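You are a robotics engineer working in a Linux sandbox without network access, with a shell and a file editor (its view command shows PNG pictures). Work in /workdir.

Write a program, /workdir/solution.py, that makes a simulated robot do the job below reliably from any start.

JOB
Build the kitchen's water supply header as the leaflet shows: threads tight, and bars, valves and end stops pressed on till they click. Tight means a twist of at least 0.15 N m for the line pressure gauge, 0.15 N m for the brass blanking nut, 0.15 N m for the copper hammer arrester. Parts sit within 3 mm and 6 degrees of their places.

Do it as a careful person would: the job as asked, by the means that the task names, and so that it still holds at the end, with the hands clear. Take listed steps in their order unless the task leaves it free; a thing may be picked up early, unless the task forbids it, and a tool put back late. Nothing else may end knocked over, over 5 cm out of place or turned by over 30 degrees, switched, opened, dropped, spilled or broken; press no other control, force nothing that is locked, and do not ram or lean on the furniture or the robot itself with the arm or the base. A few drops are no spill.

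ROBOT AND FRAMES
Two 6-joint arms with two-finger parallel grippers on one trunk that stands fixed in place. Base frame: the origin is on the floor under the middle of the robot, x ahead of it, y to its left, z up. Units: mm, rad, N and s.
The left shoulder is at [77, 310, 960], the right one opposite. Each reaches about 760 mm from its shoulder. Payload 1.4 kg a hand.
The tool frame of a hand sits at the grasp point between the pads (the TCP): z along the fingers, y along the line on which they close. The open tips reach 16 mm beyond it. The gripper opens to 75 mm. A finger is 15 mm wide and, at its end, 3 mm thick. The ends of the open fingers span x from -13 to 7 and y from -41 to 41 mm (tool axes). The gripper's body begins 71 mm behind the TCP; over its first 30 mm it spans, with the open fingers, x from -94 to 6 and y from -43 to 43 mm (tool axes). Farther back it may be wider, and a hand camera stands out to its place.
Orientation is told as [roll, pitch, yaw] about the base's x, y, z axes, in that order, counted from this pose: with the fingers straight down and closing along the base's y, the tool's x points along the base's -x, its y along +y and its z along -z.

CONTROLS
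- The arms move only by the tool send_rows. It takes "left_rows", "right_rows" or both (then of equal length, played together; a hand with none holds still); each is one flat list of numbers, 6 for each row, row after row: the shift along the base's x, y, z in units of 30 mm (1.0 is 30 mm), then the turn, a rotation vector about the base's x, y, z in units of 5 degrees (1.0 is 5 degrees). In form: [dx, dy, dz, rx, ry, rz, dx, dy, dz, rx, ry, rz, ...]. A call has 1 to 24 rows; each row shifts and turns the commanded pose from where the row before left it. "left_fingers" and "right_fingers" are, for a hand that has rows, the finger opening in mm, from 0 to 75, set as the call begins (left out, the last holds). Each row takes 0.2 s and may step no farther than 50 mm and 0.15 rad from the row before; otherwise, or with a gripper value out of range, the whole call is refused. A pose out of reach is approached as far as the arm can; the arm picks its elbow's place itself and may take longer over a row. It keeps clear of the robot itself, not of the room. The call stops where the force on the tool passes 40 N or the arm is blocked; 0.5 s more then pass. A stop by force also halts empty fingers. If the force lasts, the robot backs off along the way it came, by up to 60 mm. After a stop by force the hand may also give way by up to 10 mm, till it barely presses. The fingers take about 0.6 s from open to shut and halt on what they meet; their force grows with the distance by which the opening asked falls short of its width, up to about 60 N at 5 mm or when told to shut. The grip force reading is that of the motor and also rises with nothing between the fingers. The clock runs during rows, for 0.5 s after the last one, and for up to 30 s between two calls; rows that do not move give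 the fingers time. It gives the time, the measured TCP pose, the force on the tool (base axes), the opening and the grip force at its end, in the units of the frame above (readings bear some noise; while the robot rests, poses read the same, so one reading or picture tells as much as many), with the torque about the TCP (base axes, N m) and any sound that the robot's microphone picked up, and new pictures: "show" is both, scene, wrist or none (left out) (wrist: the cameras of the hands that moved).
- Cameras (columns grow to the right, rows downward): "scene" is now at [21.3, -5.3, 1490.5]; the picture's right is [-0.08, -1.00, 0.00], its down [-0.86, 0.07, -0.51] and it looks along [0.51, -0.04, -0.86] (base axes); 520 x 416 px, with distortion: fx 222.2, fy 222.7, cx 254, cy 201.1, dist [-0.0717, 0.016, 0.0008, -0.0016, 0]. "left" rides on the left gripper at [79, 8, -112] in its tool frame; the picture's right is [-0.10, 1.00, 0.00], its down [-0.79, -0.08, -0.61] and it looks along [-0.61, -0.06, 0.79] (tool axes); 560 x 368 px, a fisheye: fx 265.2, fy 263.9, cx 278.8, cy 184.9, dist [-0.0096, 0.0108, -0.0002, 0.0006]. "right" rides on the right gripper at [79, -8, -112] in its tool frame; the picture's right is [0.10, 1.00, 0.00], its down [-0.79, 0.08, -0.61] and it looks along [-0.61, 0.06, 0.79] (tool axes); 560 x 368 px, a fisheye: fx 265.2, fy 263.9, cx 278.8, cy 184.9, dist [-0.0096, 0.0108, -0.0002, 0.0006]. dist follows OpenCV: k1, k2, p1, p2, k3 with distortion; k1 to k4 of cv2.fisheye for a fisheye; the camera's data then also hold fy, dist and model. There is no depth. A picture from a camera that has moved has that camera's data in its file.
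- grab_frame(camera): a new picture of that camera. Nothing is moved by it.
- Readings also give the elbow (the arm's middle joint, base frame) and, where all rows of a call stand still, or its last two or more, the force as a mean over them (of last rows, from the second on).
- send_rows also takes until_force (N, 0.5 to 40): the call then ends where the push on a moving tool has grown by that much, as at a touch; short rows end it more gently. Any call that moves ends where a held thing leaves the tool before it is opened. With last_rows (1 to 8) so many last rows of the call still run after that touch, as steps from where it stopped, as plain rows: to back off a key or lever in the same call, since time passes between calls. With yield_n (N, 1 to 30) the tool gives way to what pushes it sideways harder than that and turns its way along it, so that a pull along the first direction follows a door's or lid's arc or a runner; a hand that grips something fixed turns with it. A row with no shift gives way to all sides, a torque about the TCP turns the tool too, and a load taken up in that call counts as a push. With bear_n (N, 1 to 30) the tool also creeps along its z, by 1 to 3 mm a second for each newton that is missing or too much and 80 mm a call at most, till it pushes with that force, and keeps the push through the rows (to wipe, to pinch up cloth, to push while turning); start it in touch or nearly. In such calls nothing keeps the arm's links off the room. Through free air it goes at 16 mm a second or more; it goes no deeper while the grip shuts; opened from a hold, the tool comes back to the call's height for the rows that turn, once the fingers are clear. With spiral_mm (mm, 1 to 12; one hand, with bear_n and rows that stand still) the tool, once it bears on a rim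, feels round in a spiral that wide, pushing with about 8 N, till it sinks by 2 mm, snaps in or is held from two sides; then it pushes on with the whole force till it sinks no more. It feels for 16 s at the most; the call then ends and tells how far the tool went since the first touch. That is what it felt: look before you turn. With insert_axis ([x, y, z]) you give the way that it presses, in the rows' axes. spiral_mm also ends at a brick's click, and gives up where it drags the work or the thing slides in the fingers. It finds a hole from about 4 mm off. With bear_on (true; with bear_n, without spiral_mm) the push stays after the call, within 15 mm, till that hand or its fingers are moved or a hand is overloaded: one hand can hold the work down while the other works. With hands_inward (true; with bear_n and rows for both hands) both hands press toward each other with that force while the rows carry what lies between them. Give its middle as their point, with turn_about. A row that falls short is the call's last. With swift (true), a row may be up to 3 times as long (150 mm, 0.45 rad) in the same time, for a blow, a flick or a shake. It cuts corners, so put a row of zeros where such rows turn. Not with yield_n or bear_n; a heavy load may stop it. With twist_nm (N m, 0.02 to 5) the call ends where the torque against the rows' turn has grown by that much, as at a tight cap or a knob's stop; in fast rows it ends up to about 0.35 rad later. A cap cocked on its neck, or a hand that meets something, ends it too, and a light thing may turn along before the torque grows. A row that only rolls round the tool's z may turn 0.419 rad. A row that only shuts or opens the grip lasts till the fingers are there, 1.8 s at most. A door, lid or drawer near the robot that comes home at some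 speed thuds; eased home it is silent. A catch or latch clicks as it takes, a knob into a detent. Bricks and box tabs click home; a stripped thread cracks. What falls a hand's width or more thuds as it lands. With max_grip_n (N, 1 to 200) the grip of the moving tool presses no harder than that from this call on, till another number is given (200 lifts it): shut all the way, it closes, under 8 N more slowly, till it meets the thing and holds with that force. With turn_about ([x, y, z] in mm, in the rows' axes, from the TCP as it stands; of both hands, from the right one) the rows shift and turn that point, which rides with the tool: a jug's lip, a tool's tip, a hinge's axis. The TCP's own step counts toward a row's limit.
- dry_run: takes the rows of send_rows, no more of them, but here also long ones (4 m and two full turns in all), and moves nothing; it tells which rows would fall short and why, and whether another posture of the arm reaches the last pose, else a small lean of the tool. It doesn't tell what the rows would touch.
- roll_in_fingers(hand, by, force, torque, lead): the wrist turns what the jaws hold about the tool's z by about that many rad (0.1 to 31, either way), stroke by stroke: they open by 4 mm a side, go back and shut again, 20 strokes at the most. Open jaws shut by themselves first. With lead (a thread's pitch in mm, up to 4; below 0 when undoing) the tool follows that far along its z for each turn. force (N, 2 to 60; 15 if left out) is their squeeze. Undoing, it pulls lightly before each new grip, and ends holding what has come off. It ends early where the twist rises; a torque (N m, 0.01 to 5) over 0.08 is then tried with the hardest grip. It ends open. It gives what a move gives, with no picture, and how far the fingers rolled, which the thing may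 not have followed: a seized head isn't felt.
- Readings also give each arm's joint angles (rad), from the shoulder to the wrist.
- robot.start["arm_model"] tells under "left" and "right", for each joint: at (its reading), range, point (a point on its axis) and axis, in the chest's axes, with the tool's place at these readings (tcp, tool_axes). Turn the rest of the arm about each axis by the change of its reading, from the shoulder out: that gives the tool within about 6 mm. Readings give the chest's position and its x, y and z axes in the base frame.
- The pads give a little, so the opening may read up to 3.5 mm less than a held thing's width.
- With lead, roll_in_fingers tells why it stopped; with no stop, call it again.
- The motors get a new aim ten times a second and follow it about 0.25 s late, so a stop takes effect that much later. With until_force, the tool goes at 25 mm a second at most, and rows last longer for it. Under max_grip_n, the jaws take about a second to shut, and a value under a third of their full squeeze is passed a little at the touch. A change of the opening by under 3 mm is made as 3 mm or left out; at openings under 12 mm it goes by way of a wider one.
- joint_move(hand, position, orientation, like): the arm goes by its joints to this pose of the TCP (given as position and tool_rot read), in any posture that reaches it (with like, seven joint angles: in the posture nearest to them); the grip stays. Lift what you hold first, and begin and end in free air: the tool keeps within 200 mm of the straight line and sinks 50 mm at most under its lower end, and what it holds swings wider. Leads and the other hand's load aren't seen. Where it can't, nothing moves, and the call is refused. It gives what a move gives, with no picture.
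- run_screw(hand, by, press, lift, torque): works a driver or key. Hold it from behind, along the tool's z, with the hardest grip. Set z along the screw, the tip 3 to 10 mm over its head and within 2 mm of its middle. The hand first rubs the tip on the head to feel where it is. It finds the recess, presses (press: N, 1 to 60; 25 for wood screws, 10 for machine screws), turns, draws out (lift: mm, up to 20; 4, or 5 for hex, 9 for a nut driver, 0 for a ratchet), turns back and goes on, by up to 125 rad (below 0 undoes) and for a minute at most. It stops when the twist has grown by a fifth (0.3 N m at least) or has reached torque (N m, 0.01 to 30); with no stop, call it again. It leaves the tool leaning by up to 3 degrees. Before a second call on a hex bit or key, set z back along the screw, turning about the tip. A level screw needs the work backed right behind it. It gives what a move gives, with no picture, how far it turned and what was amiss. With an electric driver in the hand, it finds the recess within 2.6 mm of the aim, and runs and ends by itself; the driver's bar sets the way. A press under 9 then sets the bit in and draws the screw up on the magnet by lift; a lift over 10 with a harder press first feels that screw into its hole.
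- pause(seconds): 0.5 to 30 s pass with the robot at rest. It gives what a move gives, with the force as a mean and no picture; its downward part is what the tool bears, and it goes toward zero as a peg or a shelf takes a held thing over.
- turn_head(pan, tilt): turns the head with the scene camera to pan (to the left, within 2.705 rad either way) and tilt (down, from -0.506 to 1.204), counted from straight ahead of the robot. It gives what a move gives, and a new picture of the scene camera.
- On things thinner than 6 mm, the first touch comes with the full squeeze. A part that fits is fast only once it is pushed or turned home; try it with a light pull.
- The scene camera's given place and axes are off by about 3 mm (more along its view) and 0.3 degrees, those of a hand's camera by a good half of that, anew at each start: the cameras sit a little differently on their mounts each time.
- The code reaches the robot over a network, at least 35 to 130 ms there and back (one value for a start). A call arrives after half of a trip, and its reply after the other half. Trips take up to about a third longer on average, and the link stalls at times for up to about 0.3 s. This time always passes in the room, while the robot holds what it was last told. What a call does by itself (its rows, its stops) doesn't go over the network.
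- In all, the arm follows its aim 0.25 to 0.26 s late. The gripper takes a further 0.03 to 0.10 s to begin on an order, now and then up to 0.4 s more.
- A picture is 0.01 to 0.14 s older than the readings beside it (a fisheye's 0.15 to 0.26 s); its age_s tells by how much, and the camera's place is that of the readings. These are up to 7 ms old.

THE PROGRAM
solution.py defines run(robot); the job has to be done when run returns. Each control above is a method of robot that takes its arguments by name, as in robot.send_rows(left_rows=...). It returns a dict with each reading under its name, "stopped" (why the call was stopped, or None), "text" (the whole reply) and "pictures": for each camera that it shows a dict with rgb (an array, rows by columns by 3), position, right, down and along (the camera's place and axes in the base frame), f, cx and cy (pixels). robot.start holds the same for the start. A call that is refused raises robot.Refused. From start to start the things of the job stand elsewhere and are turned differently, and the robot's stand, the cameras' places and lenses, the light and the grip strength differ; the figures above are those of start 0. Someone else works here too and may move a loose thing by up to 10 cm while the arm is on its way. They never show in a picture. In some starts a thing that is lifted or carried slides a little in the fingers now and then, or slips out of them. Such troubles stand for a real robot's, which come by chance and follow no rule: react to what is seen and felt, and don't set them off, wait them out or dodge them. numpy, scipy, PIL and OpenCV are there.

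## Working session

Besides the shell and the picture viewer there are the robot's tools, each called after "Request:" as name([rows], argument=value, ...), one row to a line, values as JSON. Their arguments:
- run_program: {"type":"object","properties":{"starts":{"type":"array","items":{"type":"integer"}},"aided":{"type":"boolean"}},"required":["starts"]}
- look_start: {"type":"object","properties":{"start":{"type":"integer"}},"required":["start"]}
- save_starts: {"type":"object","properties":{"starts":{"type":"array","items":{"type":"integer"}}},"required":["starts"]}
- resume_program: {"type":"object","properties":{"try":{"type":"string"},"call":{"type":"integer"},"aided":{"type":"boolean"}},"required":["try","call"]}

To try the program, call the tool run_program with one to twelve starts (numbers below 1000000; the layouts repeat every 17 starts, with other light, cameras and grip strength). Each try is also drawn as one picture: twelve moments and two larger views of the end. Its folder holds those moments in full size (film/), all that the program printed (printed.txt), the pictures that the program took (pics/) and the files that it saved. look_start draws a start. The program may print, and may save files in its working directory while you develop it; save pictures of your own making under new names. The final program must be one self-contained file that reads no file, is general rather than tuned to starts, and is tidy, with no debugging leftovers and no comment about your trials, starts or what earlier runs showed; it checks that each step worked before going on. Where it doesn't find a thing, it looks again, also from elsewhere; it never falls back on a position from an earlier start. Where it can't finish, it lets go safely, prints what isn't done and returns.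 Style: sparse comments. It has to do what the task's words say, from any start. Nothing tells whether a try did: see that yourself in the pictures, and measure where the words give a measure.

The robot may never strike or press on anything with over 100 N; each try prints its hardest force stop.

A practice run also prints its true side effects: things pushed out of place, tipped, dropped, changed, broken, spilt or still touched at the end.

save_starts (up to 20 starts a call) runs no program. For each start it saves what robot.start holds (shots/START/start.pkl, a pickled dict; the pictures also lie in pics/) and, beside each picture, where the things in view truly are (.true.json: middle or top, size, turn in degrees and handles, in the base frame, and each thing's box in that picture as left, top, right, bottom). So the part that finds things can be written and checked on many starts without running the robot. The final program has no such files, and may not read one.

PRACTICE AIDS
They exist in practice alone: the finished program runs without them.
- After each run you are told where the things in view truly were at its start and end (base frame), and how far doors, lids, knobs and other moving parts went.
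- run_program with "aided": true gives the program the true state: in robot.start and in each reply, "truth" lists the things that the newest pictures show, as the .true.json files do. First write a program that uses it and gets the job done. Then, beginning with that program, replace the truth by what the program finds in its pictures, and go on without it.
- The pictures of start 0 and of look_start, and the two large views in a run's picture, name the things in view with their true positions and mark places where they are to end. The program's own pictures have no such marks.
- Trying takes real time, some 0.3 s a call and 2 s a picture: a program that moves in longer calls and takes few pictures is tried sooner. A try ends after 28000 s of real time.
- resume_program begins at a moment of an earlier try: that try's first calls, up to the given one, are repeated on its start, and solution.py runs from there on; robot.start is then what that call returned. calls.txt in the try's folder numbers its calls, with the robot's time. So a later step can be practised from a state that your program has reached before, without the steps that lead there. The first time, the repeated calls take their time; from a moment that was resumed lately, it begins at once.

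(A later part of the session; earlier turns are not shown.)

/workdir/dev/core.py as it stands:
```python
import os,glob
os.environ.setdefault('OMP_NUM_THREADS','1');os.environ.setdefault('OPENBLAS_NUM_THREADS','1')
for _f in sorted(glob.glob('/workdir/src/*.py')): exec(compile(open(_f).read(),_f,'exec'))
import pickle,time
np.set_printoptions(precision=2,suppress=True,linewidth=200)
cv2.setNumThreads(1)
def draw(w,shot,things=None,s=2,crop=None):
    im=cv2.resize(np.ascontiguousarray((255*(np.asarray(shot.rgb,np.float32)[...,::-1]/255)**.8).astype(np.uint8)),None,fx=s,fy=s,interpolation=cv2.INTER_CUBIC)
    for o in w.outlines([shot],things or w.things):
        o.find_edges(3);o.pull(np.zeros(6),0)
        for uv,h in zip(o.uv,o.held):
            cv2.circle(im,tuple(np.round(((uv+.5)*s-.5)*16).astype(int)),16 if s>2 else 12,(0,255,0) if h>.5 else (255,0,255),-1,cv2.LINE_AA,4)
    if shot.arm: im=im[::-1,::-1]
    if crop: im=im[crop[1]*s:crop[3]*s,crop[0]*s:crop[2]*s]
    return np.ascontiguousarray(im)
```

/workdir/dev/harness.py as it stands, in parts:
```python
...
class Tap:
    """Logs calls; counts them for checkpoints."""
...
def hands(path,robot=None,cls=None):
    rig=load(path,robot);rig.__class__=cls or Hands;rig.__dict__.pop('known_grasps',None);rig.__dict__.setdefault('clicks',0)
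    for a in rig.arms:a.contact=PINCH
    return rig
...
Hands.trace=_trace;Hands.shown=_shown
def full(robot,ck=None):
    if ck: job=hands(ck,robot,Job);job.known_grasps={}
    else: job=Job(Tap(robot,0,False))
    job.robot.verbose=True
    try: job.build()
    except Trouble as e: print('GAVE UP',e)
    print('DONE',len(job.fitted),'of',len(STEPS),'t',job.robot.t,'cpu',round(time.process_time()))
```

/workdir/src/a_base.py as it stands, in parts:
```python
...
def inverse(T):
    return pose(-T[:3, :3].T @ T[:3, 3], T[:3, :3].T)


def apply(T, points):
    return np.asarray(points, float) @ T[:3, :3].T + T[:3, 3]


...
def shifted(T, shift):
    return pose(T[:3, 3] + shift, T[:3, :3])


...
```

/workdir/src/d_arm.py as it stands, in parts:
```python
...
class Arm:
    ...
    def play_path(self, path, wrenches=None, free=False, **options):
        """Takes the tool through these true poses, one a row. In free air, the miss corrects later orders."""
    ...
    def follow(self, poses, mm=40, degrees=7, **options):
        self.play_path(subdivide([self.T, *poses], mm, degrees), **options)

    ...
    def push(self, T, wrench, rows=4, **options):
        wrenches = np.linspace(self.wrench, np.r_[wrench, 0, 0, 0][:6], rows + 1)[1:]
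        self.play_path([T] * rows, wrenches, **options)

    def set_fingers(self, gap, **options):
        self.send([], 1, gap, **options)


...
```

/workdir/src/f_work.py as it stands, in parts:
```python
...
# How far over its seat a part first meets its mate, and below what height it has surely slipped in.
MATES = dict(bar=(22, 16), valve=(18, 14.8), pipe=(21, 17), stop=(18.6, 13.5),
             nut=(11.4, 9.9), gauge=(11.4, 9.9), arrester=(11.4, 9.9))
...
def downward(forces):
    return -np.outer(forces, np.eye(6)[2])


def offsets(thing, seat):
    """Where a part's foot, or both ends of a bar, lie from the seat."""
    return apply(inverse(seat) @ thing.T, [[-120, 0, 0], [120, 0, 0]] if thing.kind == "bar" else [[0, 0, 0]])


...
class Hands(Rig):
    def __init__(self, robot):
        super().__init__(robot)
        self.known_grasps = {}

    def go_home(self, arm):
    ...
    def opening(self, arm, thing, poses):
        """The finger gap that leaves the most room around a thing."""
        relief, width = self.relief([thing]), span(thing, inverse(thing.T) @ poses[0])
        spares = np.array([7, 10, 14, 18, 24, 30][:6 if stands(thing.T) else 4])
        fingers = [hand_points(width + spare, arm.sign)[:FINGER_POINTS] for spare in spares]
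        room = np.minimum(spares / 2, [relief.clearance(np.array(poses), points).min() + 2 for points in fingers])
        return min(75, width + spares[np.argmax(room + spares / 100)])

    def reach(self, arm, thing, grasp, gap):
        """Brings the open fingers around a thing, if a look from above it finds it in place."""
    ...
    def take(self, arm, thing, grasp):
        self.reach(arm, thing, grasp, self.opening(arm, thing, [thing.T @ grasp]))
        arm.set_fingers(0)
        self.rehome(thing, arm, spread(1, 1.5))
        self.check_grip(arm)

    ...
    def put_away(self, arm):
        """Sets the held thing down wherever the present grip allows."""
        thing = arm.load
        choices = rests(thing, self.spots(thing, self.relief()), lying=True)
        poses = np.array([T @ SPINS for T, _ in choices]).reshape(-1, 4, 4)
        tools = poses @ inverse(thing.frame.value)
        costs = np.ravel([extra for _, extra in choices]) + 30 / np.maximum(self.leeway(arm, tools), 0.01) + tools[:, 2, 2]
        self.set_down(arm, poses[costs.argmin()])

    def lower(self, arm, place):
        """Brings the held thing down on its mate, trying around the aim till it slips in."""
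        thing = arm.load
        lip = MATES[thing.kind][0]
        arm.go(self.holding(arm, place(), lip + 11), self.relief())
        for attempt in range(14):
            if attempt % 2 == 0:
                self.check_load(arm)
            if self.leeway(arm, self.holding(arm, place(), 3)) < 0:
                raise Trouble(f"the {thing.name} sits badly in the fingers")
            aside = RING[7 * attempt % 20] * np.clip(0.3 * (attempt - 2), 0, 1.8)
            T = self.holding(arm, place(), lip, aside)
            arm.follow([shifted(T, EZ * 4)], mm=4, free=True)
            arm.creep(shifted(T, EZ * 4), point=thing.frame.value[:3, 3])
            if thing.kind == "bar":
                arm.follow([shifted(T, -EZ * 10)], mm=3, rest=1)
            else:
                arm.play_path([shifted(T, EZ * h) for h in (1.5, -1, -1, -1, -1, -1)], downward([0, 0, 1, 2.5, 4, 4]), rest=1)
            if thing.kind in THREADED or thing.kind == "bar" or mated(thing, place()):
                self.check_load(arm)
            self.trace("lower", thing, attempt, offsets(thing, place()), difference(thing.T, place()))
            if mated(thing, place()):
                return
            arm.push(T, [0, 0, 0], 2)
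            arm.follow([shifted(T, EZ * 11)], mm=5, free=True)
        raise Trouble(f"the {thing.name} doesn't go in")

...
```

Request:
run_program(starts=[50,63,57,52])

```text
start 50: the program ran to its end; ended at 889 s after 773 calls; force stops 0; side effects: none; picture: runs/024_start50/film.png
truly, at the start (base frame, mm): red test pipe middle [371.0, -258.0, 787.0], turned -97.0 degrees; red test pipe middle [538.0, -278.0, 787.0], turned -97.0 degrees; blue test pipe middle [426.0, -265.0, 787.0], turned -97.0 degrees; blue test pipe middle [593.0, -284.0, 787.0], turned -97.0 degrees; blue test pipe middle [482.0, -271.0, 787.0], turned -97.0 degrees; red header bar middle [479.0, 375.0, 773.0], turned 0.0 degrees; red push-fit valve middle [362.0, -330.0, 779.0], turned -7.0 degrees; brass end stop middle [368.0, 233.0, 763.0], turned -90.0 degrees; red push-fit valve middle [529.0, -349.0, 779.0], turned -7.0 degrees; brass end stop middle [536.0, 233.0, 763.0], turned -90.0 degrees; blue header bar middle [465.0, -408.0, 773.0], turned -7.0 degrees; blue push-fit valve middle [418.0, -336.0, 779.0], turned -7.0 degrees; brass end stop middle [424.0, 233.0, 763.0], turned -90.0 degrees; blue push-fit valve middle [585.0, -356.0, 779.0], turned -7.0 degrees; brass end stop middle [592.0, 233.0, 763.0], turned -90.0 degrees; blue push-fit valve middle [473.0, -343.0, 779.0], turned -7.0 degrees
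truly, at the end (base frame, mm): red test pipe middle [371.0, -258.0, 787.0], turned -97.0 degrees; red test pipe middle [538.0, -278.0, 787.0], turned -97.0 degrees; blue test pipe middle [426.0, -265.0, 787.0], turned -97.0 degrees; blue test pipe middle [593.0, -284.0, 787.0], turned -97.0 degrees; blue test pipe middle [482.0, -271.0, 787.0], turned -97.0 degrees; red header bar middle [348.0, -28.0, 763.0], turned -90.0 degrees; red push-fit valve middle [362.0, -330.0, 779.0], turned -7.0 degrees; brass end stop middle [368.0, 233.0, 763.0], turned -90.0 degrees; red push-fit valve middle [529.0, -349.0, 779.0], turned -7.0 degrees; brass end stop middle [536.0, 233.0, 763.0], turned -90.0 degrees; blue header bar middle [465.0, -408.0, 773.0], turned -7.0 degrees; blue push-fit valve middle [418.0, -336.0, 779.0], turned -7.0 degrees; brass end stop middle [424.0, 233.0, 763.0], turned -90.0 degrees; blue push-fit valve middle [585.0, -356.0, 779.0], turned -7.0 degrees; brass end stop middle [592.0, 233.0, 763.0], turned -90.0 degrees; blue push-fit valve middle [473.0, -343.0, 779.0], turned -7.0 degrees
  12.7  121.6    0.2   13.7] [ 0.4 -1.6 13.2 -0.2 -2.1 -0.1]
  #711 look red bar q 64 doubt 1 [591.5  -1.9 800.2] [  1.   -1.4 -90.1] inhand [-29.8   0.2  40. ] (70, 35)
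  #715 look red bar q 65 doubt 1 [591.2  -1.3 785.1] [ -0.1   0.1 -90.1] inhand [-29.7   0.1  40.1] (70, 35)
  #715 t=824.9 lower red bar 6 [-120.1    0.7   19.4  119.9    0.6   19.6] [ 0.7  0.1 19.5 -0.   0.1 -0. ]
  #720 look red bar q 65 doubt 1 [590.1  -0.5 776.5] [  0.2   0.2 -90.1] inhand [-29.7   0.2  40.1] (71, 36)
  #720 t=830.8 lower red bar 7 [-120.9   -0.4   11.4  119.1   -0.6   10.5] [-0.5  0.9 11.   0.2  0.1 -0.1]
  #723 look red bar q 65 doubt 1 [589.6   0.1 798.3] [  0.7  -0.4 -90.2] inhand [-29.7   0.3  40.1] (71, 35)
  #728 look red bar q 63 doubt 1 [589.9  -3.7 778.4] [ -0.6   0.1 -90.2] inhand [-29.7   0.2  40.2] (71, 35)
  #728 t=838.5 lower red bar 8 [-117.8   -0.3   12.2  122.2   -0.9   13.5] [-0.6 -2.2 12.9 -0.3  0.5 -0.1]
  #734 look red bar q 62 doubt 1 [593.9   0.5 787.3] [  1.   -1.  -89.9] inhand [-29.7   0.3  40. ] (71, 35)
  #734 t=844.8 lower red bar 9 [-122.     2.9   21.8  118.     3.8   21.8] [ 3.3  2.  21.8 -0.  -1.3  0.2]
  #737 look red bar q 63 doubt 1 [591.9  -0.5 797.6] [  0.4  -0.4 -89.9] inhand [-29.7   0.3  40. ] (71, 35)
  #744 look red bar q 64 doubt 1 [590.4  -2.5 781.3] [  0.1  -0.3 -90.2] inhand [-29.7   0.1  40.1] (71, 35)
  #744 t=854.2 lower red bar 10 [-118.9    0.2   15.5  121.1   -0.5   16. ] [-0.1 -1.1 15.8 -0.1 -0.2 -0.2]
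  #749 look red bar q 64 doubt 1 [591.4  -2.8 785.4] [ -0.1  -0.2 -89.9] inhand [-29.7   0.   40.1] (71, 35)
  #749 t=860.1 lower red bar 11 [-118.6    0.5   19.5  121.4    1.2   20.3] [ 0.9 -1.4 19.9 -0.2 -0.1  0.2]
  #752 look red bar q 64 doubt 1 [592.3  -3.1 799.9] [  0.2  -0.3 -90.1] inhand [-29.8   0.2  40. ] (71, 35)
  #756 look red bar q 62 doubt 1 [591.6  -0.4 785.6] [ -0.   -0.1 -90.1] inhand [-29.8   0.1  40.1] (71, 35)
  #756 t=867.3 lower red bar 12 [-121.     1.1   19.9  119.     1.    20.3] [ 1.1  1.  20.1 -0.1 -0.  -0. ]
  #762 look red bar q 63 doubt 1 [590.   -2.9 777.7] [ -0.1   0.1 -90.1] inhand [-29.8  -0.   40.2] (71, 35)
  #762 t=874.3 lower red bar 13 [-118.6   -0.5   12.1  121.4   -0.5   12.2] [-0.5 -1.4 12.1 -0.   0.1 -0. ]
the red bar doesn't go in
  #767 look red bar q 59 doubt 1 [345.6 -42.1 749.8] [ -1.5   2.4 -91.8] inhand [-29.9  -0.3  42.1] (73, 38)
  #773 look red bar q 63 doubt 1.5 [349.7 -40.  739.4] [ -0.5   0.4 -90.2]
GAVE UP the red bar won't go on
DONE 0 of 20 t 888.6 cpu 110

start 63: the program crashed; ended at 253 s after 174 calls; force stops 0; side effects: mf bar red is still touched; picture: runs/024_start63/film.png
truly, at the start (base frame, mm): red test pipe middle [401.0, -225.0, 787.0], turned -87.0 degrees; red test pipe middle [569.0, -217.0, 787.0], turned -87.0 degrees; blue test pipe middle [457.0, -222.0, 787.0], turned -87.0 degrees; blue test pipe middle [624.0, -214.0, 787.0], turned -87.0 degrees; blue test pipe middle [513.0, -219.0, 787.0], turned -87.0 degrees; red header bar middle [514.0, 393.0, 773.0], turned 1.0 degrees; red push-fit valve middle [367.0, -293.0, 754.0], turned 177.0 degrees; brass end stop middle [407.0, 249.0, 763.0], turned -89.0 degrees; red push-fit valve middle [572.0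, -288.0, 779.0], turned 3.0 degrees; brass end stop middle [575.0, 253.0, 763.0], turned -89.0 degrees; blue header bar middle [519.0, -357.0, 773.0], turned 3.0 degrees; blue push-fit valve middle [460.0, -294.0, 779.0], turned 3.0 degrees; brass end stop middle [463.0, 250.0, 763.0], turned -89.0 degrees; blue push-fit valve middle [647.0, -278.0, 763.0], turned -1.0 degrees; brass end stop middle [631.0, 254.0, 763.0], turned -89.0 degrees; blue push-fit valve middle [516.0, -291.0, 779.0], turned 3.0 degrees
truly, at the end (base frame, mm): red test pipe middle [401.0, -225.0, 787.0], turned -87.0 degrees; red test pipe middle [569.0, -217.0, 787.0], turned -87.0 degrees; blue test pipe middle [457.0, -222.0, 787.0], turned -87.0 degrees; blue test pipe middle [624.0, -214.0, 787.0], turned -87.0 degrees; blue test pipe middle [513.0, -219.0, 787.0], turned -87.0 degrees; red header bar middle [638.0, 8.0, 822.0], turned -90.0 degrees; red push-fit valve middle [367.0, -293.0, 754.0], turned 177.0 degrees; brass end stop middle [407.0, 249.0, 763.0], turned -89.0 degrees; red push-fit valve middle [572.0, -288.0, 779.0], turned 3.0 degrees; brass end stop middle [575.0, 253.0, 763.0], turned -89.0 degrees; blue header bar middle [519.0, -357.0, 773.0], turned 3.0 degrees; blue push-fit valve middle [460.0, -294.0, 779.0], turned 3.0 degrees; brass end stop middle [463.0, 250.0, 763.0], turned -89.0 degrees; blue push-fit valve middle [647.0, -278.0, 763.0], turned -1.0 degrees; brass end stop middle [631.0, 254.0, 763.0], turned -89.0 degrees; blue push-fit valve middle [516.0, -291.0, 779.0], turned 3.0 degrees
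 look red bar q 63 doubt 1 [639.8  -0.7 781. ] [  0.7  -1.2 -90.1] inhand [-30.3  -0.3  39.8] (71, 44)
  #150 t=229.5 lower red bar 10 [-119.3    0.2   14.7  120.7   -0.3   16.1] [-0.1 -0.7 15.4 -0.3 -1.2 -0.1]
  #156 look red bar q 64 doubt 1 [641.   -1.4 785.8] [ -0.1   0.1 -90. ] inhand [-30.4  -0.3  39.8] (71, 44)
  #156 t=235.8 lower red bar 11 [-118.6    1.1   20.2  121.4    1.2   20.2] [ 1.1 -1.4 20.2 -0.   0.1  0. ]
  #159 look red bar q 63 doubt 1 [640.9  -1.9 796.6] [ -0.1   0.2 -89.9] inhand [-30.4  -0.3  39.8] (71, 44)
  #163 look red bar q 63 doubt 1 [640.5   1.7 785.4] [ -0.    0.1 -90.1] inhand [-30.4  -0.3  39.8] (72, 44)
  #163 t=242.1 lower red bar 12 [-121.7    0.8   19.8  118.3    0.6   19.8] [ 0.7  1.7 19.8  0.   0.1 -0. ]
  #172 look red bar q 61 doubt 1 [639.6  -2.5 779.5] [  0.   -0.2 -90.1] inhand [-30.4  -0.3  39.8] (72, 44)
  #172 t=250.4 lower red bar 13 [-117.5   -0.1   13.7  122.5   -0.5   14.2] [-0.3 -2.5 13.9 -0.1 -0.1 -0.1]
the red bar doesn't go in
Traceback (most recent call last):
  File "/workdir/src/h_job.py", line 117, in mount
    (self.screw_on if thing.kind in THREADED else self.push_on)(thing, step)
    ~~~~~~~~~~~~~~~~~~~~~~~~~~~~~~~~~~~~~~~~~~~~~~~~~~~~~~~~~~~^^^^^^^^^^^^^
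  File "/workdir/src/h_job.py", line 82, in push_on
    self.lower(arm, place)
    ~~~~~~~~~~^^^^^^^^^^^^
  File "/workdir/src/f_work.py", line 208, in lower
    raise Trouble(f"the {thing.name} doesn't go in")
core.Trouble: the red bar doesn't go in

During handling of the above exception, another exception occurred:

Traceback (most recent call last):
  File "solution.py", line 3, in run
    def run(robot): full(robot)
                    ~~~~^^^^^^^
  File "/workdir/dev/harness.py", line 114, in full
    try: job.build()
         ~~~~~~~~~^^
  File "/workdir/src/h_job.py", line 130, in build
    self.mount(step)
    ~~~~~~~~~~^^^^^^
  File "/workdir/src/h_job.py", line 121, in mount
    self.recover(trouble)
    ~~~~~~~~~~~~^^^^^^^^^
  File "/workdir/src/h_job.py", line 107, in recover
    self.put_away(arm)
    ~~~~~~~~~~~~~^^^^^
  File "/workdir/src/f_work.py", line 181, in put_away
    self.set_down(arm, poses[costs.argmin()])
                             ~~~~~~~~~~~~^^
ValueError: attempt to get argmin of an empty sequence

start 57: the program crashed; ended at 280 s after 179 calls; force stops 0; side effects: mf bar red is still touched; picture: runs/024_start57/film.png
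truly, at the start (base frame, mm): red test pipe middle [412.0, -253.0, 787.0], turned -94.0 degrees; red test pipe middle [579.0, -264.0, 787.0], turned -94.0 degrees; blue test pipe middle [468.0, -256.0, 787.0], turned -94.0 degrees; blue test pipe middle [635.0, -268.0, 787.0], turned -94.0 degrees; blue test pipe middle [524.0, -260.0, 787.0], turned -94.0 degrees; red header bar middle [524.0, 406.0, 773.0], turned -6.0 degrees; red push-fit valve middle [357.0, -318.0, 754.0], turned 144.0 degrees; brass end stop middle [399.0, 276.0, 763.0], turned -96.0 degrees; red push-fit valve middle [575.0, -336.0, 779.0], turned -4.0 degrees; brass end stop middle [566.0, 259.0, 763.0], turned -96.0 degrees; blue header bar middle [531.0, -436.0, 771.0], turned 19.0 degrees; blue push-fit valve middle [463.0, -328.0, 779.0], turned -4.0 degrees; brass end stop middle [455.0, 270.0, 763.0], turned -96.0 degrees; blue push-fit valve middle [630.0, -339.0, 779.0], turned -4.0 degrees; brass end stop middle [622.0, 253.0, 763.0], turned -96.0 degrees; blue push-fit valve middle [519.0, -332.0, 779.0], turned -4.0 degrees
truly, at the end (base frame, mm): red test pipe middle [412.0, -253.0, 787.0], turned -94.0 degrees; red test pipe middle [579.0, -264.0, 787.0], turned -94.0 degrees; blue test pipe middle [468.0, -256.0, 787.0], turned -94.0 degrees; blue test pipe middle [635.0, -268.0, 787.0], turned -94.0 degrees; blue test pipe middle [524.0, -260.0, 787.0], turned -94.0 degrees; red header bar middle [638.0, 10.0, 822.0], turned -90.0 degrees; red push-fit valve middle [357.0, -318.0, 754.0], turned 144.0 degrees; brass end stop middle [399.0, 276.0, 763.0], turned -96.0 degrees; red push-fit valve middle [575.0, -336.0, 779.0], turned -4.0 degrees; brass end stop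 middle [566.0, 259.0, 763.0], turned -96.0 degrees; blue header bar middle [531.0, -436.0, 771.0], turned 19.0 degrees; blue push-fit valve middle [463.0, -328.0, 779.0], turned -4.0 degrees; brass end stop middle [455.0, 270.0, 763.0], turned -96.0 degrees; blue push-fit valve middle [630.0, -339.0, 779.0], turned -4.0 degrees; brass end stop middle [622.0, 253.0, 763.0], turned -96.0 degrees; blue push-fit valve middle [519.0, -332.0, 779.0], turned -4.0 degrees
 look red bar q 61 doubt 1 [636.8  -2.3 782. ] [  0.1  -0.8 -90.2] inhand [-30.    0.3  41.4] (72, 49)
  #159 t=258.7 lower red bar 10 [-119.1   -0.5   15.1  120.9   -0.5   17. ] [-0.5 -0.9 16.1 -0.4 -0.5 -0. ]
  #164 look red bar q 62 doubt 1 [636.6  -3.6 777.6] [ -0.4   0.4 -90.2] inhand [-30.    0.2  41.4] (72, 49)
  #164 t=264.1 lower red bar 11 [-117.8   -0.6   11.6  122.2   -0.6   11.7] [-0.6 -2.2 11.7 -0.   0.5  0. ]
  #167 look red bar q 63 doubt 1 [638.2  -2.4 795.8] [ -1.6   2.8 -90.1] inhand [-30.3  -0.6  46.1] (72, 52)
  #171 look red bar q 64 doubt 1 [638.   -0.5 786.1] [ -0.1   0.2 -90.1] inhand [-30.3  -0.5  46.1] (72, 52)
  #171 t=270.6 lower red bar 12 [-120.9    0.6   20.4  119.1    1.    20.1] [ 0.8  0.9 20.3  0.1  0.2  0.1]
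  #177 look red bar q 63 doubt 1 [636.6  -3.3 779.7] [ -0.1  -0.4 -90.2] inhand [-30.3  -0.5  46.1] (72, 52)
  #177 t=277.1 lower red bar 13 [-118.1   -0.7   13.1  121.9   -0.5   14.5] [-0.6 -1.9 13.8 -0.3 -0.2  0. ]
the red bar doesn't go in
Traceback (most recent call last):
  File "/workdir/src/h_job.py", line 117, in mount
    (self.screw_on if thing.kind in THREADED else self.push_on)(thing, step)
    ~~~~~~~~~~~~~~~~~~~~~~~~~~~~~~~~~~~~~~~~~~~~~~~~~~~~~~~~~~~^^^^^^^^^^^^^
  File "/workdir/src/h_job.py", line 82, in push_on
    self.lower(arm, place)
    ~~~~~~~~~~^^^^^^^^^^^^
  File "/workdir/src/f_work.py", line 208, in lower
    raise Trouble(f"the {thing.name} doesn't go in")
core.Trouble: the red bar doesn't go in

During handling of the above exception, another exception occurred:

Traceback (most recent call last):
  File "solution.py", line 3, in run
    def run(robot): full(robot)
                    ~~~~^^^^^^^
  File "/workdir/dev/harness.py", line 114, in full
    try: job.build()
         ~~~~~~~~~^^
  File "/workdir/src/h_job.py", line 130, in build
    self.mount(step)
    ~~~~~~~~~~^^^^^^
  File "/workdir/src/h_job.py", line 121, in mount
    self.recover(trouble)
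    ~~~~~~~~~~~~^^^^^^^^^
  File "/workdir/src/h_job.py", line 107, in recover
    self.put_away(arm)
    ~~~~~~~~~~~~~^^^^^
  File "/workdir/src/f_work.py", line 181, in put_away
    self.set_down(arm, poses[costs.argmin()])
                             ~~~~~~~~~~~~^^
ValueError: attempt to get argmin of an empty sequence

start 52: the program crashed; ended at 228 s after 170 calls; force stops 0; side effects: mf bar red is still touched; picture: runs/024_start52/film.png
truly, at the start (base frame, mm): red test pipe middle [373.0, -218.0, 787.0], turned -97.0 degrees; red test pipe middle [540.0, -238.0, 787.0], turned -97.0 degrees; blue test pipe middle [428.0, -225.0, 787.0], turned -97.0 degrees; blue test pipe middle [595.0, -245.0, 787.0], turned -97.0 degrees; blue test pipe middle [484.0, -231.0, 787.0], turned -97.0 degrees; red header bar middle [456.0, 388.0, 773.0], turned 1.0 degrees; red push-fit valve middle [364.0, -289.0, 779.0], turned -7.0 degrees; brass end stop middle [348.0, 244.0, 763.0], turned -89.0 degrees; red push-fit valve middle [531.0, -309.0, 779.0], turned -7.0 degrees; brass end stop middle [516.0, 248.0, 763.0], turned -89.0 degrees; blue header bar middle [467.0, -368.0, 773.0], turned -7.0 degrees; blue push-fit valve middle [420.0, -296.0, 779.0], turned -7.0 degrees; brass end stop middle [404.0, 245.0, 763.0], turned -89.0 degrees; blue push-fit valve middle [587.0, -316.0, 779.0], turned -7.0 degrees; brass end stop middle [572.0, 249.0, 763.0], turned -89.0 degrees; blue push-fit valve middle [475.0, -303.0, 779.0], turned -7.0 degrees
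truly, at the end (base frame, mm): red test pipe middle [373.0, -218.0, 787.0], turned -97.0 degrees; red test pipe middle [540.0, -238.0, 787.0], turned -97.0 degrees; blue test pipe middle [428.0, -225.0, 787.0], turned -97.0 degrees; blue test pipe middle [595.0, -245.0, 787.0], turned -97.0 degrees; blue test pipe middle [484.0, -231.0, 787.0], turned -97.0 degrees; red header bar middle [587.0, 9.0, 823.0], turned -90.0 degrees; red push-fit valve middle [364.0, -289.0, 779.0], turned -7.0 degrees; brass end stop middle [348.0, 244.0, 763.0], turned -89.0 degrees; red push-fit valve middle [531.0, -309.0, 779.0], turned -7.0 degrees; brass end stop middle [516.0, 248.0, 763.0], turned -89.0 degrees; blue header bar middle [467.0, -368.0, 773.0], turned -7.0 degrees; blue push-fit valve middle [420.0, -296.0, 779.0], turned -7.0 degrees; brass end stop middle [404.0, 245.0, 763.0], turned -89.0 degrees; blue push-fit valve middle [587.0, -316.0, 779.0], turned -7.0 degrees; brass end stop middle [572.0, 249.0, 763.0], turned -89.0 degrees; blue push-fit valve middle [475.0, -303.0, 779.0], turned -7.0 degrees
 look red bar q 64 doubt 1 [586.   -2.2 777.2] [  0.   -0.5 -90. ] inhand [-30.3  -1.3  40.7] (73, 44)
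  #148 t=204.9 lower red bar 10 [-119.1   -0.7   10.9  120.9   -0.7   12.2] [-0.7 -0.9 11.5 -0.3 -0.3  0. ]
  #155 look red bar q 63 doubt 1 [587.5  -3.4 785.7] [  0.1  -0.2 -89.9] inhand [-30.3  -1.3  40.7] (73, 44)
  #155 t=211.9 lower red bar 11 [-117.8    0.5   19.8  122.2    0.9   20.1] [ 0.7 -2.2 20.  -0.1 -0.2  0.1]
  #158 look red bar q 62 doubt 1 [587.3  -3.4 799.2] [ -0.1   0.1 -89.9] inhand [-30.3  -1.2  40.7] (73, 44)
  #163 look red bar q 63 doubt 1 [588.4  -1.1 786.6] [  1.   -0.9 -90. ] inhand [-30.2  -1.2  40.7] (73, 44)
  #163 t=219.3 lower red bar 12 [-120.2    1.7   21.   119.8    1.6   20.8] [ 1.7  0.1 20.9  0.  -1.2 -0. ]
  #168 look red bar q 65 doubt 1 [586.1  -2.9 777.9] [  0.1  -0.3 -89.9] inhand [-30.3  -1.3  40.8] (73, 44)
  #168 t=225.0 lower red bar 13 [-118.4   -0.7   11.9  121.6   -0.5   12.6] [-0.6 -1.7 12.2 -0.2 -0.2  0. ]
the red bar doesn't go in
Traceback (most recent call last):
  File "/workdir/src/h_job.py", line 117, in mount
    (self.screw_on if thing.kind in THREADED else self.push_on)(thing, step)
    ~~~~~~~~~~~~~~~~~~~~~~~~~~~~~~~~~~~~~~~~~~~~~~~~~~~~~~~~~~~^^^^^^^^^^^^^
  File "/workdir/src/h_job.py", line 82, in push_on
    self.lower(arm, place)
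    ~~~~~~~~~~^^^^^^^^^^^^
  File "/workdir/src/f_work.py", line 208, in lower
    raise Trouble(f"the {thing.name} doesn't go in")
core.Trouble: the red bar doesn't go in

During handling of the above exception, another exception occurred:

Traceback (most recent call last):
  File "solution.py", line 3, in run
    def run(robot): full(robot)
                    ~~~~^^^^^^^
  File "/workdir/dev/harness.py", line 114, in full
    try: job.build()
         ~~~~~~~~~^^
  File "/workdir/src/h_job.py", line 130, in build
    self.mount(step)
    ~~~~~~~~~~^^^^^^
  File "/workdir/src/h_job.py", line 121, in mount
    self.recover(trouble)
    ~~~~~~~~~~~~^^^^^^^^^
  File "/workdir/src/h_job.py", line 107, in recover
    self.put_away(arm)
    ~~~~~~~~~~~~~^^^^^
  File "/workdir/src/f_work.py", line 181, in put_away
    self.set_down(arm, poses[costs.argmin()])
                             ~~~~~~~~~~~~^^
ValueError: attempt to get argmin of an empty sequence
```

```bash
cd /workdir && for s in 50 52 57 63; do echo == $s; grep "lower red bar" runs/024_start$s/printed.txt | awk '{$1="";$2="";$3="";$4="";$5="";print}' | sed 's/\[[^]]*\]//' | sort -n -s -k1,1 | head -${N:-18}; done; head -c 2500 runs/024_start57/printed.txt
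```

```text
== 50
     0  [ 0. -0.2 12.2 0.3 -0.3 -0.1]
     0  [-0.2 -0.7 12.2 0.1 0.5 -0.1]
     0  [-0.4 -1. 12.5 0. 0.7 -0. ]
     0  [ 0.6 -1.3 19. 0.6 0.1 -0.5]
     0  [-0.4 -1.3 10.7 0.1 0.7 -0.1]
     0  [-0.2 -1. 12.3 0. 0.1 -0.1]
     1  [-0.5 -0.3 12.6 -0.4 0.4 -0.2]
     1  [-0.1 -0.4 11.4 -0.2 -0.6 -0.1]
     1  [-0.1 0.3 11.7 0.4 -0.1 -0.2]
     1  [ 0.5 0.7 19.4 0.1 -0.3 -0.1]
     1  [ 0.8 0.1 19.7 -0.1 -1.1 0.1]
     1  [ 1.1 -1.4 20.1 0.2 -0.2 -0.3]
     2  [-0.4 0.2 11.6 0. 0.6 -0.1]
     2  [ 0.1 0.2 12.2 -0. 0.7 -0. ]
     2  [ 0.4 0.1 13.7 0.1 -0.5 0.1]
     2  [-0.3 0.1 10.8 0.1 0.1 -0.1]
     2  [-0.3 -0.1 11.7 0.1 0.2 -0.1]
     2  [ 0.8 -0.1 19.7 -0.1 -0.8 0. ]
== 52
     0  [-0.1 0.1 12.5 0.2 0.3 -0. ]
     1  [ 0.6 -0.4 19.8 0.1 -0.8 -0. ]
     2  [-0.6 0.5 12.8 0.1 0.2 -0.1]
     3  [ 0.3 -0.3 19.4 0.1 -0.5 -0. ]
     4  [-0.7 0.7 12.7 -0.1 0.4 0. ]
     5  [ 0.6 -0.7 19.7 -0.1 -0.8 0.1]
     6  [ 0.2 -0. 18.9 0.5 -0.2 -0.1]
     7  [-0.6 0.4 11.8 -0.1 0. 0.1]
     8  [ 0.2 -2.3 19.5 0. 0.1 -0. ]
     9  [ 2. -0.3 21.3 0.1 -0.3 0.1]
     10  [-0.7 -0.9 11.5 -0.3 -0.3 0. ]
     11  [ 0.7 -2.2 20. -0.1 -0.2 0.1]
     12  [ 1.7 0.1 20.9 0. -1.2 -0. ]
     13  [-0.6 -1.7 12.2 -0.2 -0.2 0. ]
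== 57
     0  [ 1.7 0.3 21. 0.1 -0.6 0. ]
     1  [-0.7 0.3 11.4 -0.1 0.3 0. ]
     2  [-0.5 -0.2 11.2 0. 0.2 -0. ]
     3  [ 0. -0.4 18.2 0.7 1. 0.1]
     4  [-0.7 0.2 10.9 -0.3 0.2 0.1]
     5  [ 1. -2.1 21. -0.2 -1.1 -0.2]
     6  [ 2.1 -0.4 21.4 0.1 -0.5 0.1]
     7  [-0.5 -0.9 12.9 -0.3 -0.3 -0. ]
     8  [ 0.7 -1.7 20.1 0.1 0.6 0.1]
     9  [ 0.9 0.4 20.6 0.7 2. -0.6]
     10  [-0.5 -0.9 16.1 -0.4 -0.5 -0. ]
     11  [-0.6 -2.2 11.7 -0. 0.5 0. ]
     12  [ 0.8 0.9 20.3 0.1 0.2 0.1]
     13  [-0.6 -1.9 13.8 -0.3 -0.2 0. ]
== 63
     0  [ 0.6 0.8 19.9 -0. 0.5 -0.1]
     1  [ 0.5 0.4 19.6 -0.2 -0.1 0.1]
     2  [ 0.4 1.1 19.2 0.1 -1. -0.2]
     3  [ 2.2 -0. 21.2 -0.1 -0.3 0. ]
     4  [ 0.3 0.6 19.7 -0.1 0.3 0. ]
     5  [ 0.5 -1.3 19.7 -0.1 -0.1 0.1]
     6  [ 1.4 -0.2 20.2 0. -0.4 -0.1]
     7  [-0.4 0.1 12.5 -0.1 -0. -0.1]
     8  [ 0.5 -1.5 19.8 0.1 0.4 -0.1]
     9  [ 1.7 2. 20.6 0. -0.1 -0.1]
     10  [-0.1 -0.7 15.4 -0.3 -1.2 -0.1]
     11  [ 1.1 -1.4 20.2 -0. 0.1 0. ]
     12  [ 0.7 1.7 19.8 0. 0.1 -0. ]
     13  [-0.3 -2.5 13.9 -0.1 -0.1 -0.1]
  #3 t=3.4 flat board [73, 13]
  #3 t=3.4 flat tray [31, 70, 35]
  #3 t=3.4 flat tray [18, 52, 16]
board 73; tray 75; red bar 69; arrester 71; stop 56; stop 67; stop 67; stop 67; stop 70; tray 69; blue bar 14; red valve 6; blue valve 70; blue valve 71; red valve 72; blue valve 70; red pipe 59; blue pipe 64; blue pipe 64; red pipe 64; blue pipe 64;   #50 t=97.3 examine blue bar [ 540.1 -429.9  751.8] [-0.  -0.1  1. ] 18 60 98 0
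  #55 t=119.8 examine gauge [410.3 176.7 739.4] [0. 0. 1.] 10 80 57 0
  #60 t=135.3 examine red valve [ 328.  -328.9  745.3] [0.9 0.2 0.3] 6 73 103 0
  #65 t=152.2 examine nut [431.   70.  739.3] [-0. -0.  1.] 7 67 53 6
== checkpoint stock at call 65 t=152.2
   cpu 61
LEG red bar left True 0.4 h [-30.   0.  41.] from (64, 45) to (-20, 45) [637.2  -1.4 765.9]
  #68 look red bar q 73 doubt 1.0 [535.2 404.8 750. ] [-0.4  0.1 -5.8]
  #75 look red bar q 61 doubt 1 [634.6  -4.2 797.1] [ -0.    0.5 -91.3] inhand [-29.7   0.9  40.2] (71, 45)
  #81 look red bar q 63 doubt 1 [638.9  -1.1 786.9] [  0.5  -0.4 -90.2] inhand [-29.8   0.9  40.2] (71, 45)
  #81 t=183.5 lower red bar 0 [-120.4    1.7   21.1  119.6    1.8   20.8] [ 1.7  0.3 21.   0.1 -0.6  0. ]
  #88 look red bar q 67 doubt 1 [636.5  -1.1 777.3] [ -0.2   0.2 -90.2] inhand [-29.8   0.8  40.2] (71, 46)
  #88 t=190.6 lower red bar 1 [-120.3   -0.8   11.3  119.7   -0.6   11.5] [-0.7  0.3 11.4 -0.1  0.3  0. ]
  #91 look red bar q 62 doubt 1 [638.1  -1.5 801.2] [  0.6  -1.  -90.2] inhand [-29.8   0.9  40.3] (71, 45)
  #94 look red bar q 65 doubt 1 [636.7  -1.6 777.1] [ -0.2   0.2 -90.2] inhand [-29.8   0.7  40.4] (71, 45)
  #94 t=196.7 lower red bar 2 [-119.8   -0.5   11.3  120.2   -0.5   11.2] [-0.5 -0.2 11.2  0.   0.2 -0. ]
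  #103 look red bar q 63 doubt 1 [637.3  -1.8 784.1] [ -0.2   1.3 -90.2] inhand [-29.8   0.8  40.4] (71, 46)
  #103 t=205.6 lower red bar 3 [-119.6   -0.1   19.6  120.4    0.1   16.7] [ 0.  -0.4 18.2  0.7  1.   0.1]
  #106 look red bar q 62 doubt 1 [637.9   0.  798.8] [ -0.2   1.2 -90.1] inhand [-29.8   0.8  40.5] (71, 46)
  #113 look red bar q 65 doubt 1 [636.5  -1.3 776.8] [ -0.3  -0.1 -90.2] inhand [-29.9   0.8  40.5] (71, 47)
  #113 t=214.5 lower red bar 4 [-120.2   -0.9   10.2  119.8   -0.5   11.5] [-0.7  0.2 10.9 -0.3  0.2  0.1]
  #122 look red bar q 61 doubt 1 [638.2  -3.5 786.9] [  0.8  -1.  -90.4] inhand [-29.9   0.8  40.5] (71, 46)
  #122 t=223.1 lower red bar 5 [-117.9    1.4   20.7  122.1    0.6   21.3] [ 1.  -2.1 21.  -0.2 -1.1 -0.2]
  #125 look red bar q 
```

```bash
cd /workdir && python3 - <<'E'
p='src/f_work.py';s=open(p).read()
s=s.replace('''    return apply(inverse(seat) @ thing.T, [[-120, 0, 0], [120, 0, 0]] if thing.kind == "bar" else [[0, 0, 0]])
''','''    points = np.outer((-120, 120) if thing.kind == "bar" else 0, EX)
    return apply(inverse(seat) @ thing.T, points) - points
''')
s=s.replace("MATES = dict(bar=(22, 16)","MATES = dict(bar=(21, 17)")
s=s.replace('''        self.reach(arm, thing, grasp, self.opening(arm, thing, [thing.T @ grasp]))
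        arm.set_fingers(0)
''','''        self.reach(arm, thing, grasp, self.opening(arm, thing, [thing.T @ grasp]))
        arm.set_fingers(0)
        self.taken_from = thing.T
''')
s=s.replace('''        self.known_grasps = {}
''','''        self.known_grasps, self.taken_from = {}, None
''')
s=s.replace('''lying=True)
''','''lying=True)
        choices.append((self.taken_from, np.where(YAWS > 0, np.inf, 20)))
''')
s=s.replace('''        lip = MATES[thing.kind][0]
        arm.go(''','''        lip, miss = MATES[thing.kind][0], np.zeros(3)
        arm.go(''')
s=s.replace('''np.clip(0.3 * (attempt - 2), 0, 1.8)
''','''np.clip(0.25 * (attempt - 2), 0, 1.8) - np.clip(0.5 * miss, -0.7, 0.7)
''')
s=s.replace('''            if thing.kind == "bar":
                arm.follow([shifted(T, -EZ * 10)], mm=3, rest=1)
            else:
                arm.play_path([shifted(T, EZ * h) for h in (1.5, -1, -1, -1, -1, -1)], downward([0, 0, 1, 2.5, 4, 4]), rest=1)
''','''            depths, forces = np.array([-1.5, 1, 1, 1, 1, 1]), np.array([0, 0, 1, 2.5, 4, 4])
            if thing.kind == "bar":
                depths, forces = depths + forces / 2, 2 * forces
            arm.play_path([shifted(T, -EZ * depth) for depth in depths], downward(forces), rest=1)
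''')
s=s.replace('''                return
            arm.push(T, [0, 0, 0], 2)''','''                return
            miss = (thing.p - place()[:3, 3]) * [1, 1, 0]
            arm.push(T, [0, 0, 0], 2)''')
s=s.replace('self.trace("lower", thing, attempt, offsets(thing, place()), difference','self.trace("lower", thing, attempt, difference')
open(p,'w').write(s)
p='dev/harness.py';s=open(p).read()
a=s.index('def full(')
s=s[:a]+'''def full(robot,ck=None,then=None):
    out=sys.stdout;sys.stdout=open('log.txt','w',buffering=1);t0=time.time()
    if ck: job=hands(ck,robot,Job);job.known_grasps={}
    else: job=Job(Tap(robot,0,False))
    job.robot.verbose=True
    rec=Job.recover
    def recover(s,e): print(f'!! #{s.robot.n} t={s.robot.t}',repr(e));print(f'#{s.robot.n}',str(e)[:90],file=out);rec(s,e)
    Job.recover=recover
    try: (then or Job.build)(job)
    except Trouble as e: print('GAVE UP',e,file=out)
    except Exception: traceback.print_exc(file=sys.stdout);print(traceback.format_exc()[-500:],file=out)
    import resource
    print('DONE',len(job.fitted),'of',len(STEPS),'cpu',round(time.process_time()),'real',round(time.time()-t0),'MB',resource.getrusage(0).ru_maxrss//1024,file=out)
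'''
open(p,'w').write(s)
E
```

```text
(no output)
```

Request:
run_program(starts=[67,80,74,69])

```text
start 67: the program ran to its end; ended at 1822 s after 884 calls; force stops 0; side effects: none; picture: runs/025_start67/film.png
truly, at the start (base frame, mm): red test pipe middle [371.0, -258.0, 787.0], turned -97.0 degrees; red test pipe middle [538.0, -278.0, 787.0], turned -97.0 degrees; blue test pipe middle [426.0, -265.0, 787.0], turned -97.0 degrees; blue test pipe middle [593.0, -284.0, 787.0], turned -97.0 degrees; blue test pipe middle [482.0, -271.0, 787.0], turned -97.0 degrees; red header bar middle [479.0, 375.0, 773.0], turned 0.0 degrees; red push-fit valve middle [362.0, -330.0, 779.0], turned -7.0 degrees; brass end stop middle [368.0, 233.0, 763.0], turned -90.0 degrees; red push-fit valve middle [529.0, -349.0, 779.0], turned -7.0 degrees; brass end stop middle [536.0, 233.0, 763.0], turned -90.0 degrees; blue header bar middle [465.0, -408.0, 773.0], turned -7.0 degrees; blue push-fit valve middle [418.0, -336.0, 779.0], turned -7.0 degrees; brass end stop middle [424.0, 233.0, 763.0], turned -90.0 degrees; blue push-fit valve middle [585.0, -356.0, 779.0], turned -7.0 degrees; brass end stop middle [592.0, 233.0, 763.0], turned -90.0 degrees; blue push-fit valve middle [473.0, -343.0, 779.0], turned -7.0 degrees
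truly, at the end (base frame, mm): red test pipe middle [371.0, -258.0, 787.0], turned -97.0 degrees; red test pipe middle [538.0, -278.0, 787.0], turned -97.0 degrees; blue test pipe middle [426.0, -265.0, 787.0], turned -97.0 degrees; blue test pipe middle [593.0, -284.0, 787.0], turned -97.0 degrees; blue test pipe middle [482.0, -271.0, 787.0], turned -97.0 degrees; red header bar middle [588.0, 11.0, 789.0], turned -90.0 degrees; red push-fit valve middle [362.0, -330.0, 779.0], turned -7.0 degrees; brass end stop middle [368.0, 233.0, 763.0], turned -90.0 degrees; red push-fit valve middle [529.0, -349.0, 779.0], turned -7.0 degrees; brass end stop middle [536.0, 233.0, 763.0], turned -90.0 degrees; blue header bar middle [488.0, 11.0, 789.0], turned -90.0 degrees; blue push-fit valve middle [418.0, -336.0, 779.0], turned -7.0 degrees; brass end stop middle [424.0, 233.0, 763.0], turned -90.0 degrees; blue push-fit valve middle [585.0, -356.0, 779.0], turned -7.0 degrees; brass end stop middle [592.0, 233.0, 763.0], turned -90.0 degrees; blue push-fit valve middle [473.0, -343.0, 779.0], turned -7.0 degrees
#120 the blue bar isn't home
#136 the blue bar isn't home
#151 the blue bar isn't home
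#179 the blue bar hasn't clicked
#290 the gauge isn't where it was
#412 the gauge can't be found
#527 the gauge can't be found
#641 the gauge can't be found
#759 the gauge can't be found
#884 the gauge can't be found
GAVE UP the gauge at port 4 of the blue bar won't go on
DONE 3 of 20 cpu 359 real 3002 MB 264

start 80: the program ran to its end; ended at 1005 s after 544 calls; force stops 0; side effects: none; picture: runs/025_start80/film.png
truly, at the start (base frame, mm): red test pipe middle [401.0, -225.0, 787.0], turned -87.0 degrees; red test pipe middle [569.0, -217.0, 787.0], turned -87.0 degrees; blue test pipe middle [457.0, -222.0, 787.0], turned -87.0 degrees; blue test pipe middle [624.0, -214.0, 787.0], turned -87.0 degrees; blue test pipe middle [513.0, -219.0, 787.0], turned -87.0 degrees; red header bar middle [514.0, 393.0, 773.0], turned 1.0 degrees; red push-fit valve middle [367.0, -293.0, 754.0], turned 177.0 degrees; brass end stop middle [407.0, 249.0, 763.0], turned -89.0 degrees; red push-fit valve middle [572.0, -288.0, 779.0], turned 3.0 degrees; brass end stop middle [575.0, 253.0, 763.0], turned -89.0 degrees; blue header bar middle [519.0, -357.0, 773.0], turned 3.0 degrees; blue push-fit valve middle [460.0, -294.0, 779.0], turned 3.0 degrees; brass end stop middle [463.0, 250.0, 763.0], turned -89.0 degrees; blue push-fit valve middle [647.0, -278.0, 763.0], turned -1.0 degrees; brass end stop middle [631.0, 254.0, 763.0], turned -89.0 degrees; blue push-fit valve middle [516.0, -291.0, 779.0], turned 3.0 degrees
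truly, at the end (base frame, mm): red test pipe middle [401.0, -225.0, 787.0], turned -87.0 degrees; red test pipe middle [569.0, -217.0, 787.0], turned -87.0 degrees; blue test pipe middle [457.0, -222.0, 787.0], turned -87.0 degrees; blue test pipe middle [625.0, -214.0, 787.0], turned -87.0 degrees; blue test pipe middle [513.0, -219.0, 787.0], turned -87.0 degrees; red header bar middle [638.0, 11.0, 789.0], turned -90.0 degrees; red push-fit valve middle [436.0, -117.0, 769.0], turned 20.0 degrees; brass end stop middle [407.0, 249.0, 763.0], turned -89.0 degrees; red push-fit valve middle [632.0, 30.0, 823.0], turned -89.0 degrees; blue header bar middle [538.0, 11.0, 789.0], turned -90.0 degrees; blue push-fit valve middle [461.0, -294.0, 779.0], turned 3.0 degrees; brass end stop middle [463.0, 250.0, 763.0], turned -89.0 degrees; blue push-fit valve middle [647.0, -278.0, 763.0], turned -1.0 degrees; blue push-fit valve middle [516.0, -291.0, 779.0], turned 3.0 degrees; line pressure gauge middle [538.0, -90.0, 818.0], turned 30.0 degrees; brass blanking nut middle [638.0, -30.0, 806.0], turned 49.0 degrees
#123 the left arm finds no free way
#379 stopped in row 4 (left hand): the arm was blocked; the commanded pose is now the measured 
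#407 stopped in row 4 (left hand): the arm was blocked; the commanded pose is now the measured 
#445 stopped in row 4 (left hand): the arm was blocked; the commanded pose is now the measured 
#477 stopped in row 4 (left hand): the arm was blocked; the commanded pose is now the measured 
#505 stopped in row 4 (left hand): the arm was blocked; the commanded pose is now the measured 
#535 stopped in row 4 (left hand): the arm was blocked; the commanded pose is now the measured 
GAVE UP the valve at port 1 of the red bar won't go on
DONE 5 of 20 cpu 109 real 2081 MB 272

start 74: the program ran to its end; ended at 212 s after 100 calls; force stops 0; side effects: none; picture: runs/025_start74/film.png
truly, at the start (base frame, mm): red test pipe middle [412.0, -253.0, 787.0], turned -94.0 degrees; red test pipe middle [579.0, -264.0, 787.0], turned -94.0 degrees; blue test pipe middle [468.0, -256.0, 787.0], turned -94.0 degrees; blue test pipe middle [635.0, -268.0, 787.0], turned -94.0 degrees; blue test pipe middle [524.0, -260.0, 787.0], turned -94.0 degrees; red header bar middle [524.0, 406.0, 773.0], turned -6.0 degrees; red push-fit valve middle [357.0, -318.0, 754.0], turned 144.0 degrees; brass end stop middle [399.0, 276.0, 763.0], turned -96.0 degrees; red push-fit valve middle [575.0, -336.0, 779.0], turned -4.0 degrees; brass end stop middle [566.0, 259.0, 763.0], turned -96.0 degrees; blue header bar middle [531.0, -436.0, 771.0], turned 19.0 degrees; blue push-fit valve middle [463.0, -328.0, 779.0], turned -4.0 degrees; brass end stop middle [455.0, 270.0, 763.0], turned -96.0 degrees; blue push-fit valve middle [630.0, -339.0, 779.0], turned -4.0 degrees; brass end stop middle [622.0, 253.0, 763.0], turned -96.0 degrees; blue push-fit valve middle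 [519.0, -332.0, 779.0], turned -4.0 degrees
truly, at the end (base frame, mm): red test pipe middle [412.0, -253.0, 787.0], turned -94.0 degrees; red test pipe middle [579.0, -264.0, 787.0], turned -94.0 degrees; blue test pipe middle [468.0, -256.0, 787.0], turned -94.0 degrees; blue test pipe middle [635.0, -268.0, 787.0], turned -94.0 degrees; blue test pipe middle [524.0, -260.0, 787.0], turned -94.0 degrees; red header bar middle [638.0, 11.0, 789.0], turned -90.0 degrees; red push-fit valve middle [357.0, -318.0, 754.0], turned 144.0 degrees; brass end stop middle [399.0, 276.0, 763.0], turned -96.0 degrees; red push-fit valve middle [575.0, -336.0, 779.0], turned -4.0 degrees; brass end stop middle [566.0, 259.0, 763.0], turned -96.0 degrees; blue header bar middle [531.0, -436.0, 771.0], turned 19.0 degrees; blue push-fit valve middle [463.0, -328.0, 779.0], turned -4.0 degrees; brass end stop middle [455.0, 270.0, 763.0], turned -96.0 degrees; blue push-fit valve middle [630.0, -339.0, 779.0], turned -4.0 degrees; brass end stop middle [622.0, 253.0, 763.0], turned -96.0 degrees; blue push-fit valve middle [519.0, -332.0, 779.0], turned -4.0 degrees
#100 the right arm can't reach [ 572. -427.  836.]
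#100 there is no way to take the blue bar
#100 there is no way to take the blue bar
#100 there is no way to take the blue bar
#100 there is no way to take the blue bar
#100 there is no way to take the blue bar
GAVE UP the blue bar won't go on
DONE 1 of 20 cpu 63 real 378 MB 340

start 69: the program ran to its end; ended at 2202 s after 1430 calls; force stops 0; side effects: none; picture: runs/025_start69/film.png
truly, at the start (base frame, mm): red test pipe middle [373.0, -218.0, 787.0], turned -97.0 degrees; red test pipe middle [540.0, -238.0, 787.0], turned -97.0 degrees; blue test pipe middle [428.0, -225.0, 787.0], turned -97.0 degrees; blue test pipe middle [595.0, -245.0, 787.0], turned -97.0 degrees; blue test pipe middle [484.0, -231.0, 787.0], turned -97.0 degrees; red header bar middle [456.0, 388.0, 773.0], turned 1.0 degrees; red push-fit valve middle [364.0, -289.0, 779.0], turned -7.0 degrees; brass end stop middle [348.0, 244.0, 763.0], turned -89.0 degrees; red push-fit valve middle [531.0, -309.0, 779.0], turned -7.0 degrees; brass end stop middle [516.0, 248.0, 763.0], turned -89.0 degrees; blue header bar middle [467.0, -368.0, 773.0], turned -7.0 degrees; blue push-fit valve middle [420.0, -296.0, 779.0], turned -7.0 degrees; brass end stop middle [404.0, 245.0, 763.0], turned -89.0 degrees; blue push-fit valve middle [587.0, -316.0, 779.0], turned -7.0 degrees; brass end stop middle [572.0, 249.0, 763.0], turned -89.0 degrees; blue push-fit valve middle [475.0, -303.0, 779.0], turned -7.0 degrees
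truly, at the end (base frame, mm): red test pipe middle [587.0, 30.0, 868.0], turned -95.0 degrees; red test pipe middle [588.0, 90.0, 868.0], turned -138.0 degrees; blue test pipe middle [488.0, 30.0, 868.0], turned -137.0 degrees; blue test pipe middle [488.0, -30.0, 868.0], turned -31.0 degrees; red header bar middle [588.0, 11.0, 789.0], turned -90.0 degrees; red push-fit valve middle [582.0, 30.0, 823.0], turned -90.0 degrees; brass end stop middle [348.0, 244.0, 763.0], turned -89.0 degrees; red push-fit valve middle [582.0, 90.0, 823.0], turned -88.0 degrees; blue header bar middle [488.0, 11.0, 789.0], turned -90.0 degrees; blue push-fit valve middle [482.0, -30.0, 823.0], turned -90.0 degrees; brass end stop middle [404.0, 245.0, 763.0], turned -89.0 degrees; brass end stop middle [389.0, -120.0, 753.0], turned 76.0 degrees; brass end stop middle [460.0, 246.0, 763.0], turned -89.0 degrees; line pressure gauge middle [488.0, -90.0, 818.0], turned -49.0 degrees; brass blanking nut middle [588.0, -30.0, 806.0], turned -130.0 degrees; copper hammer arrester middle [588.0, -90.0, 846.0], turned -53.0 degrees
#652 the blue pipe doesn't go in
#750 the blue pipe doesn't go in
#809 the blue pipe isn't home
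#923 the stop doesn't go in
#1023 the stop doesn't go in
#1123 the stop doesn't go in
#1219 the stop doesn't go in
#1319 the stop doesn't go in
#1420 the stop doesn't go in
GAVE UP the stop at port 2 of the red bar won't go on
DONE 15 of 20 cpu 141 real 5169 MB 260
```

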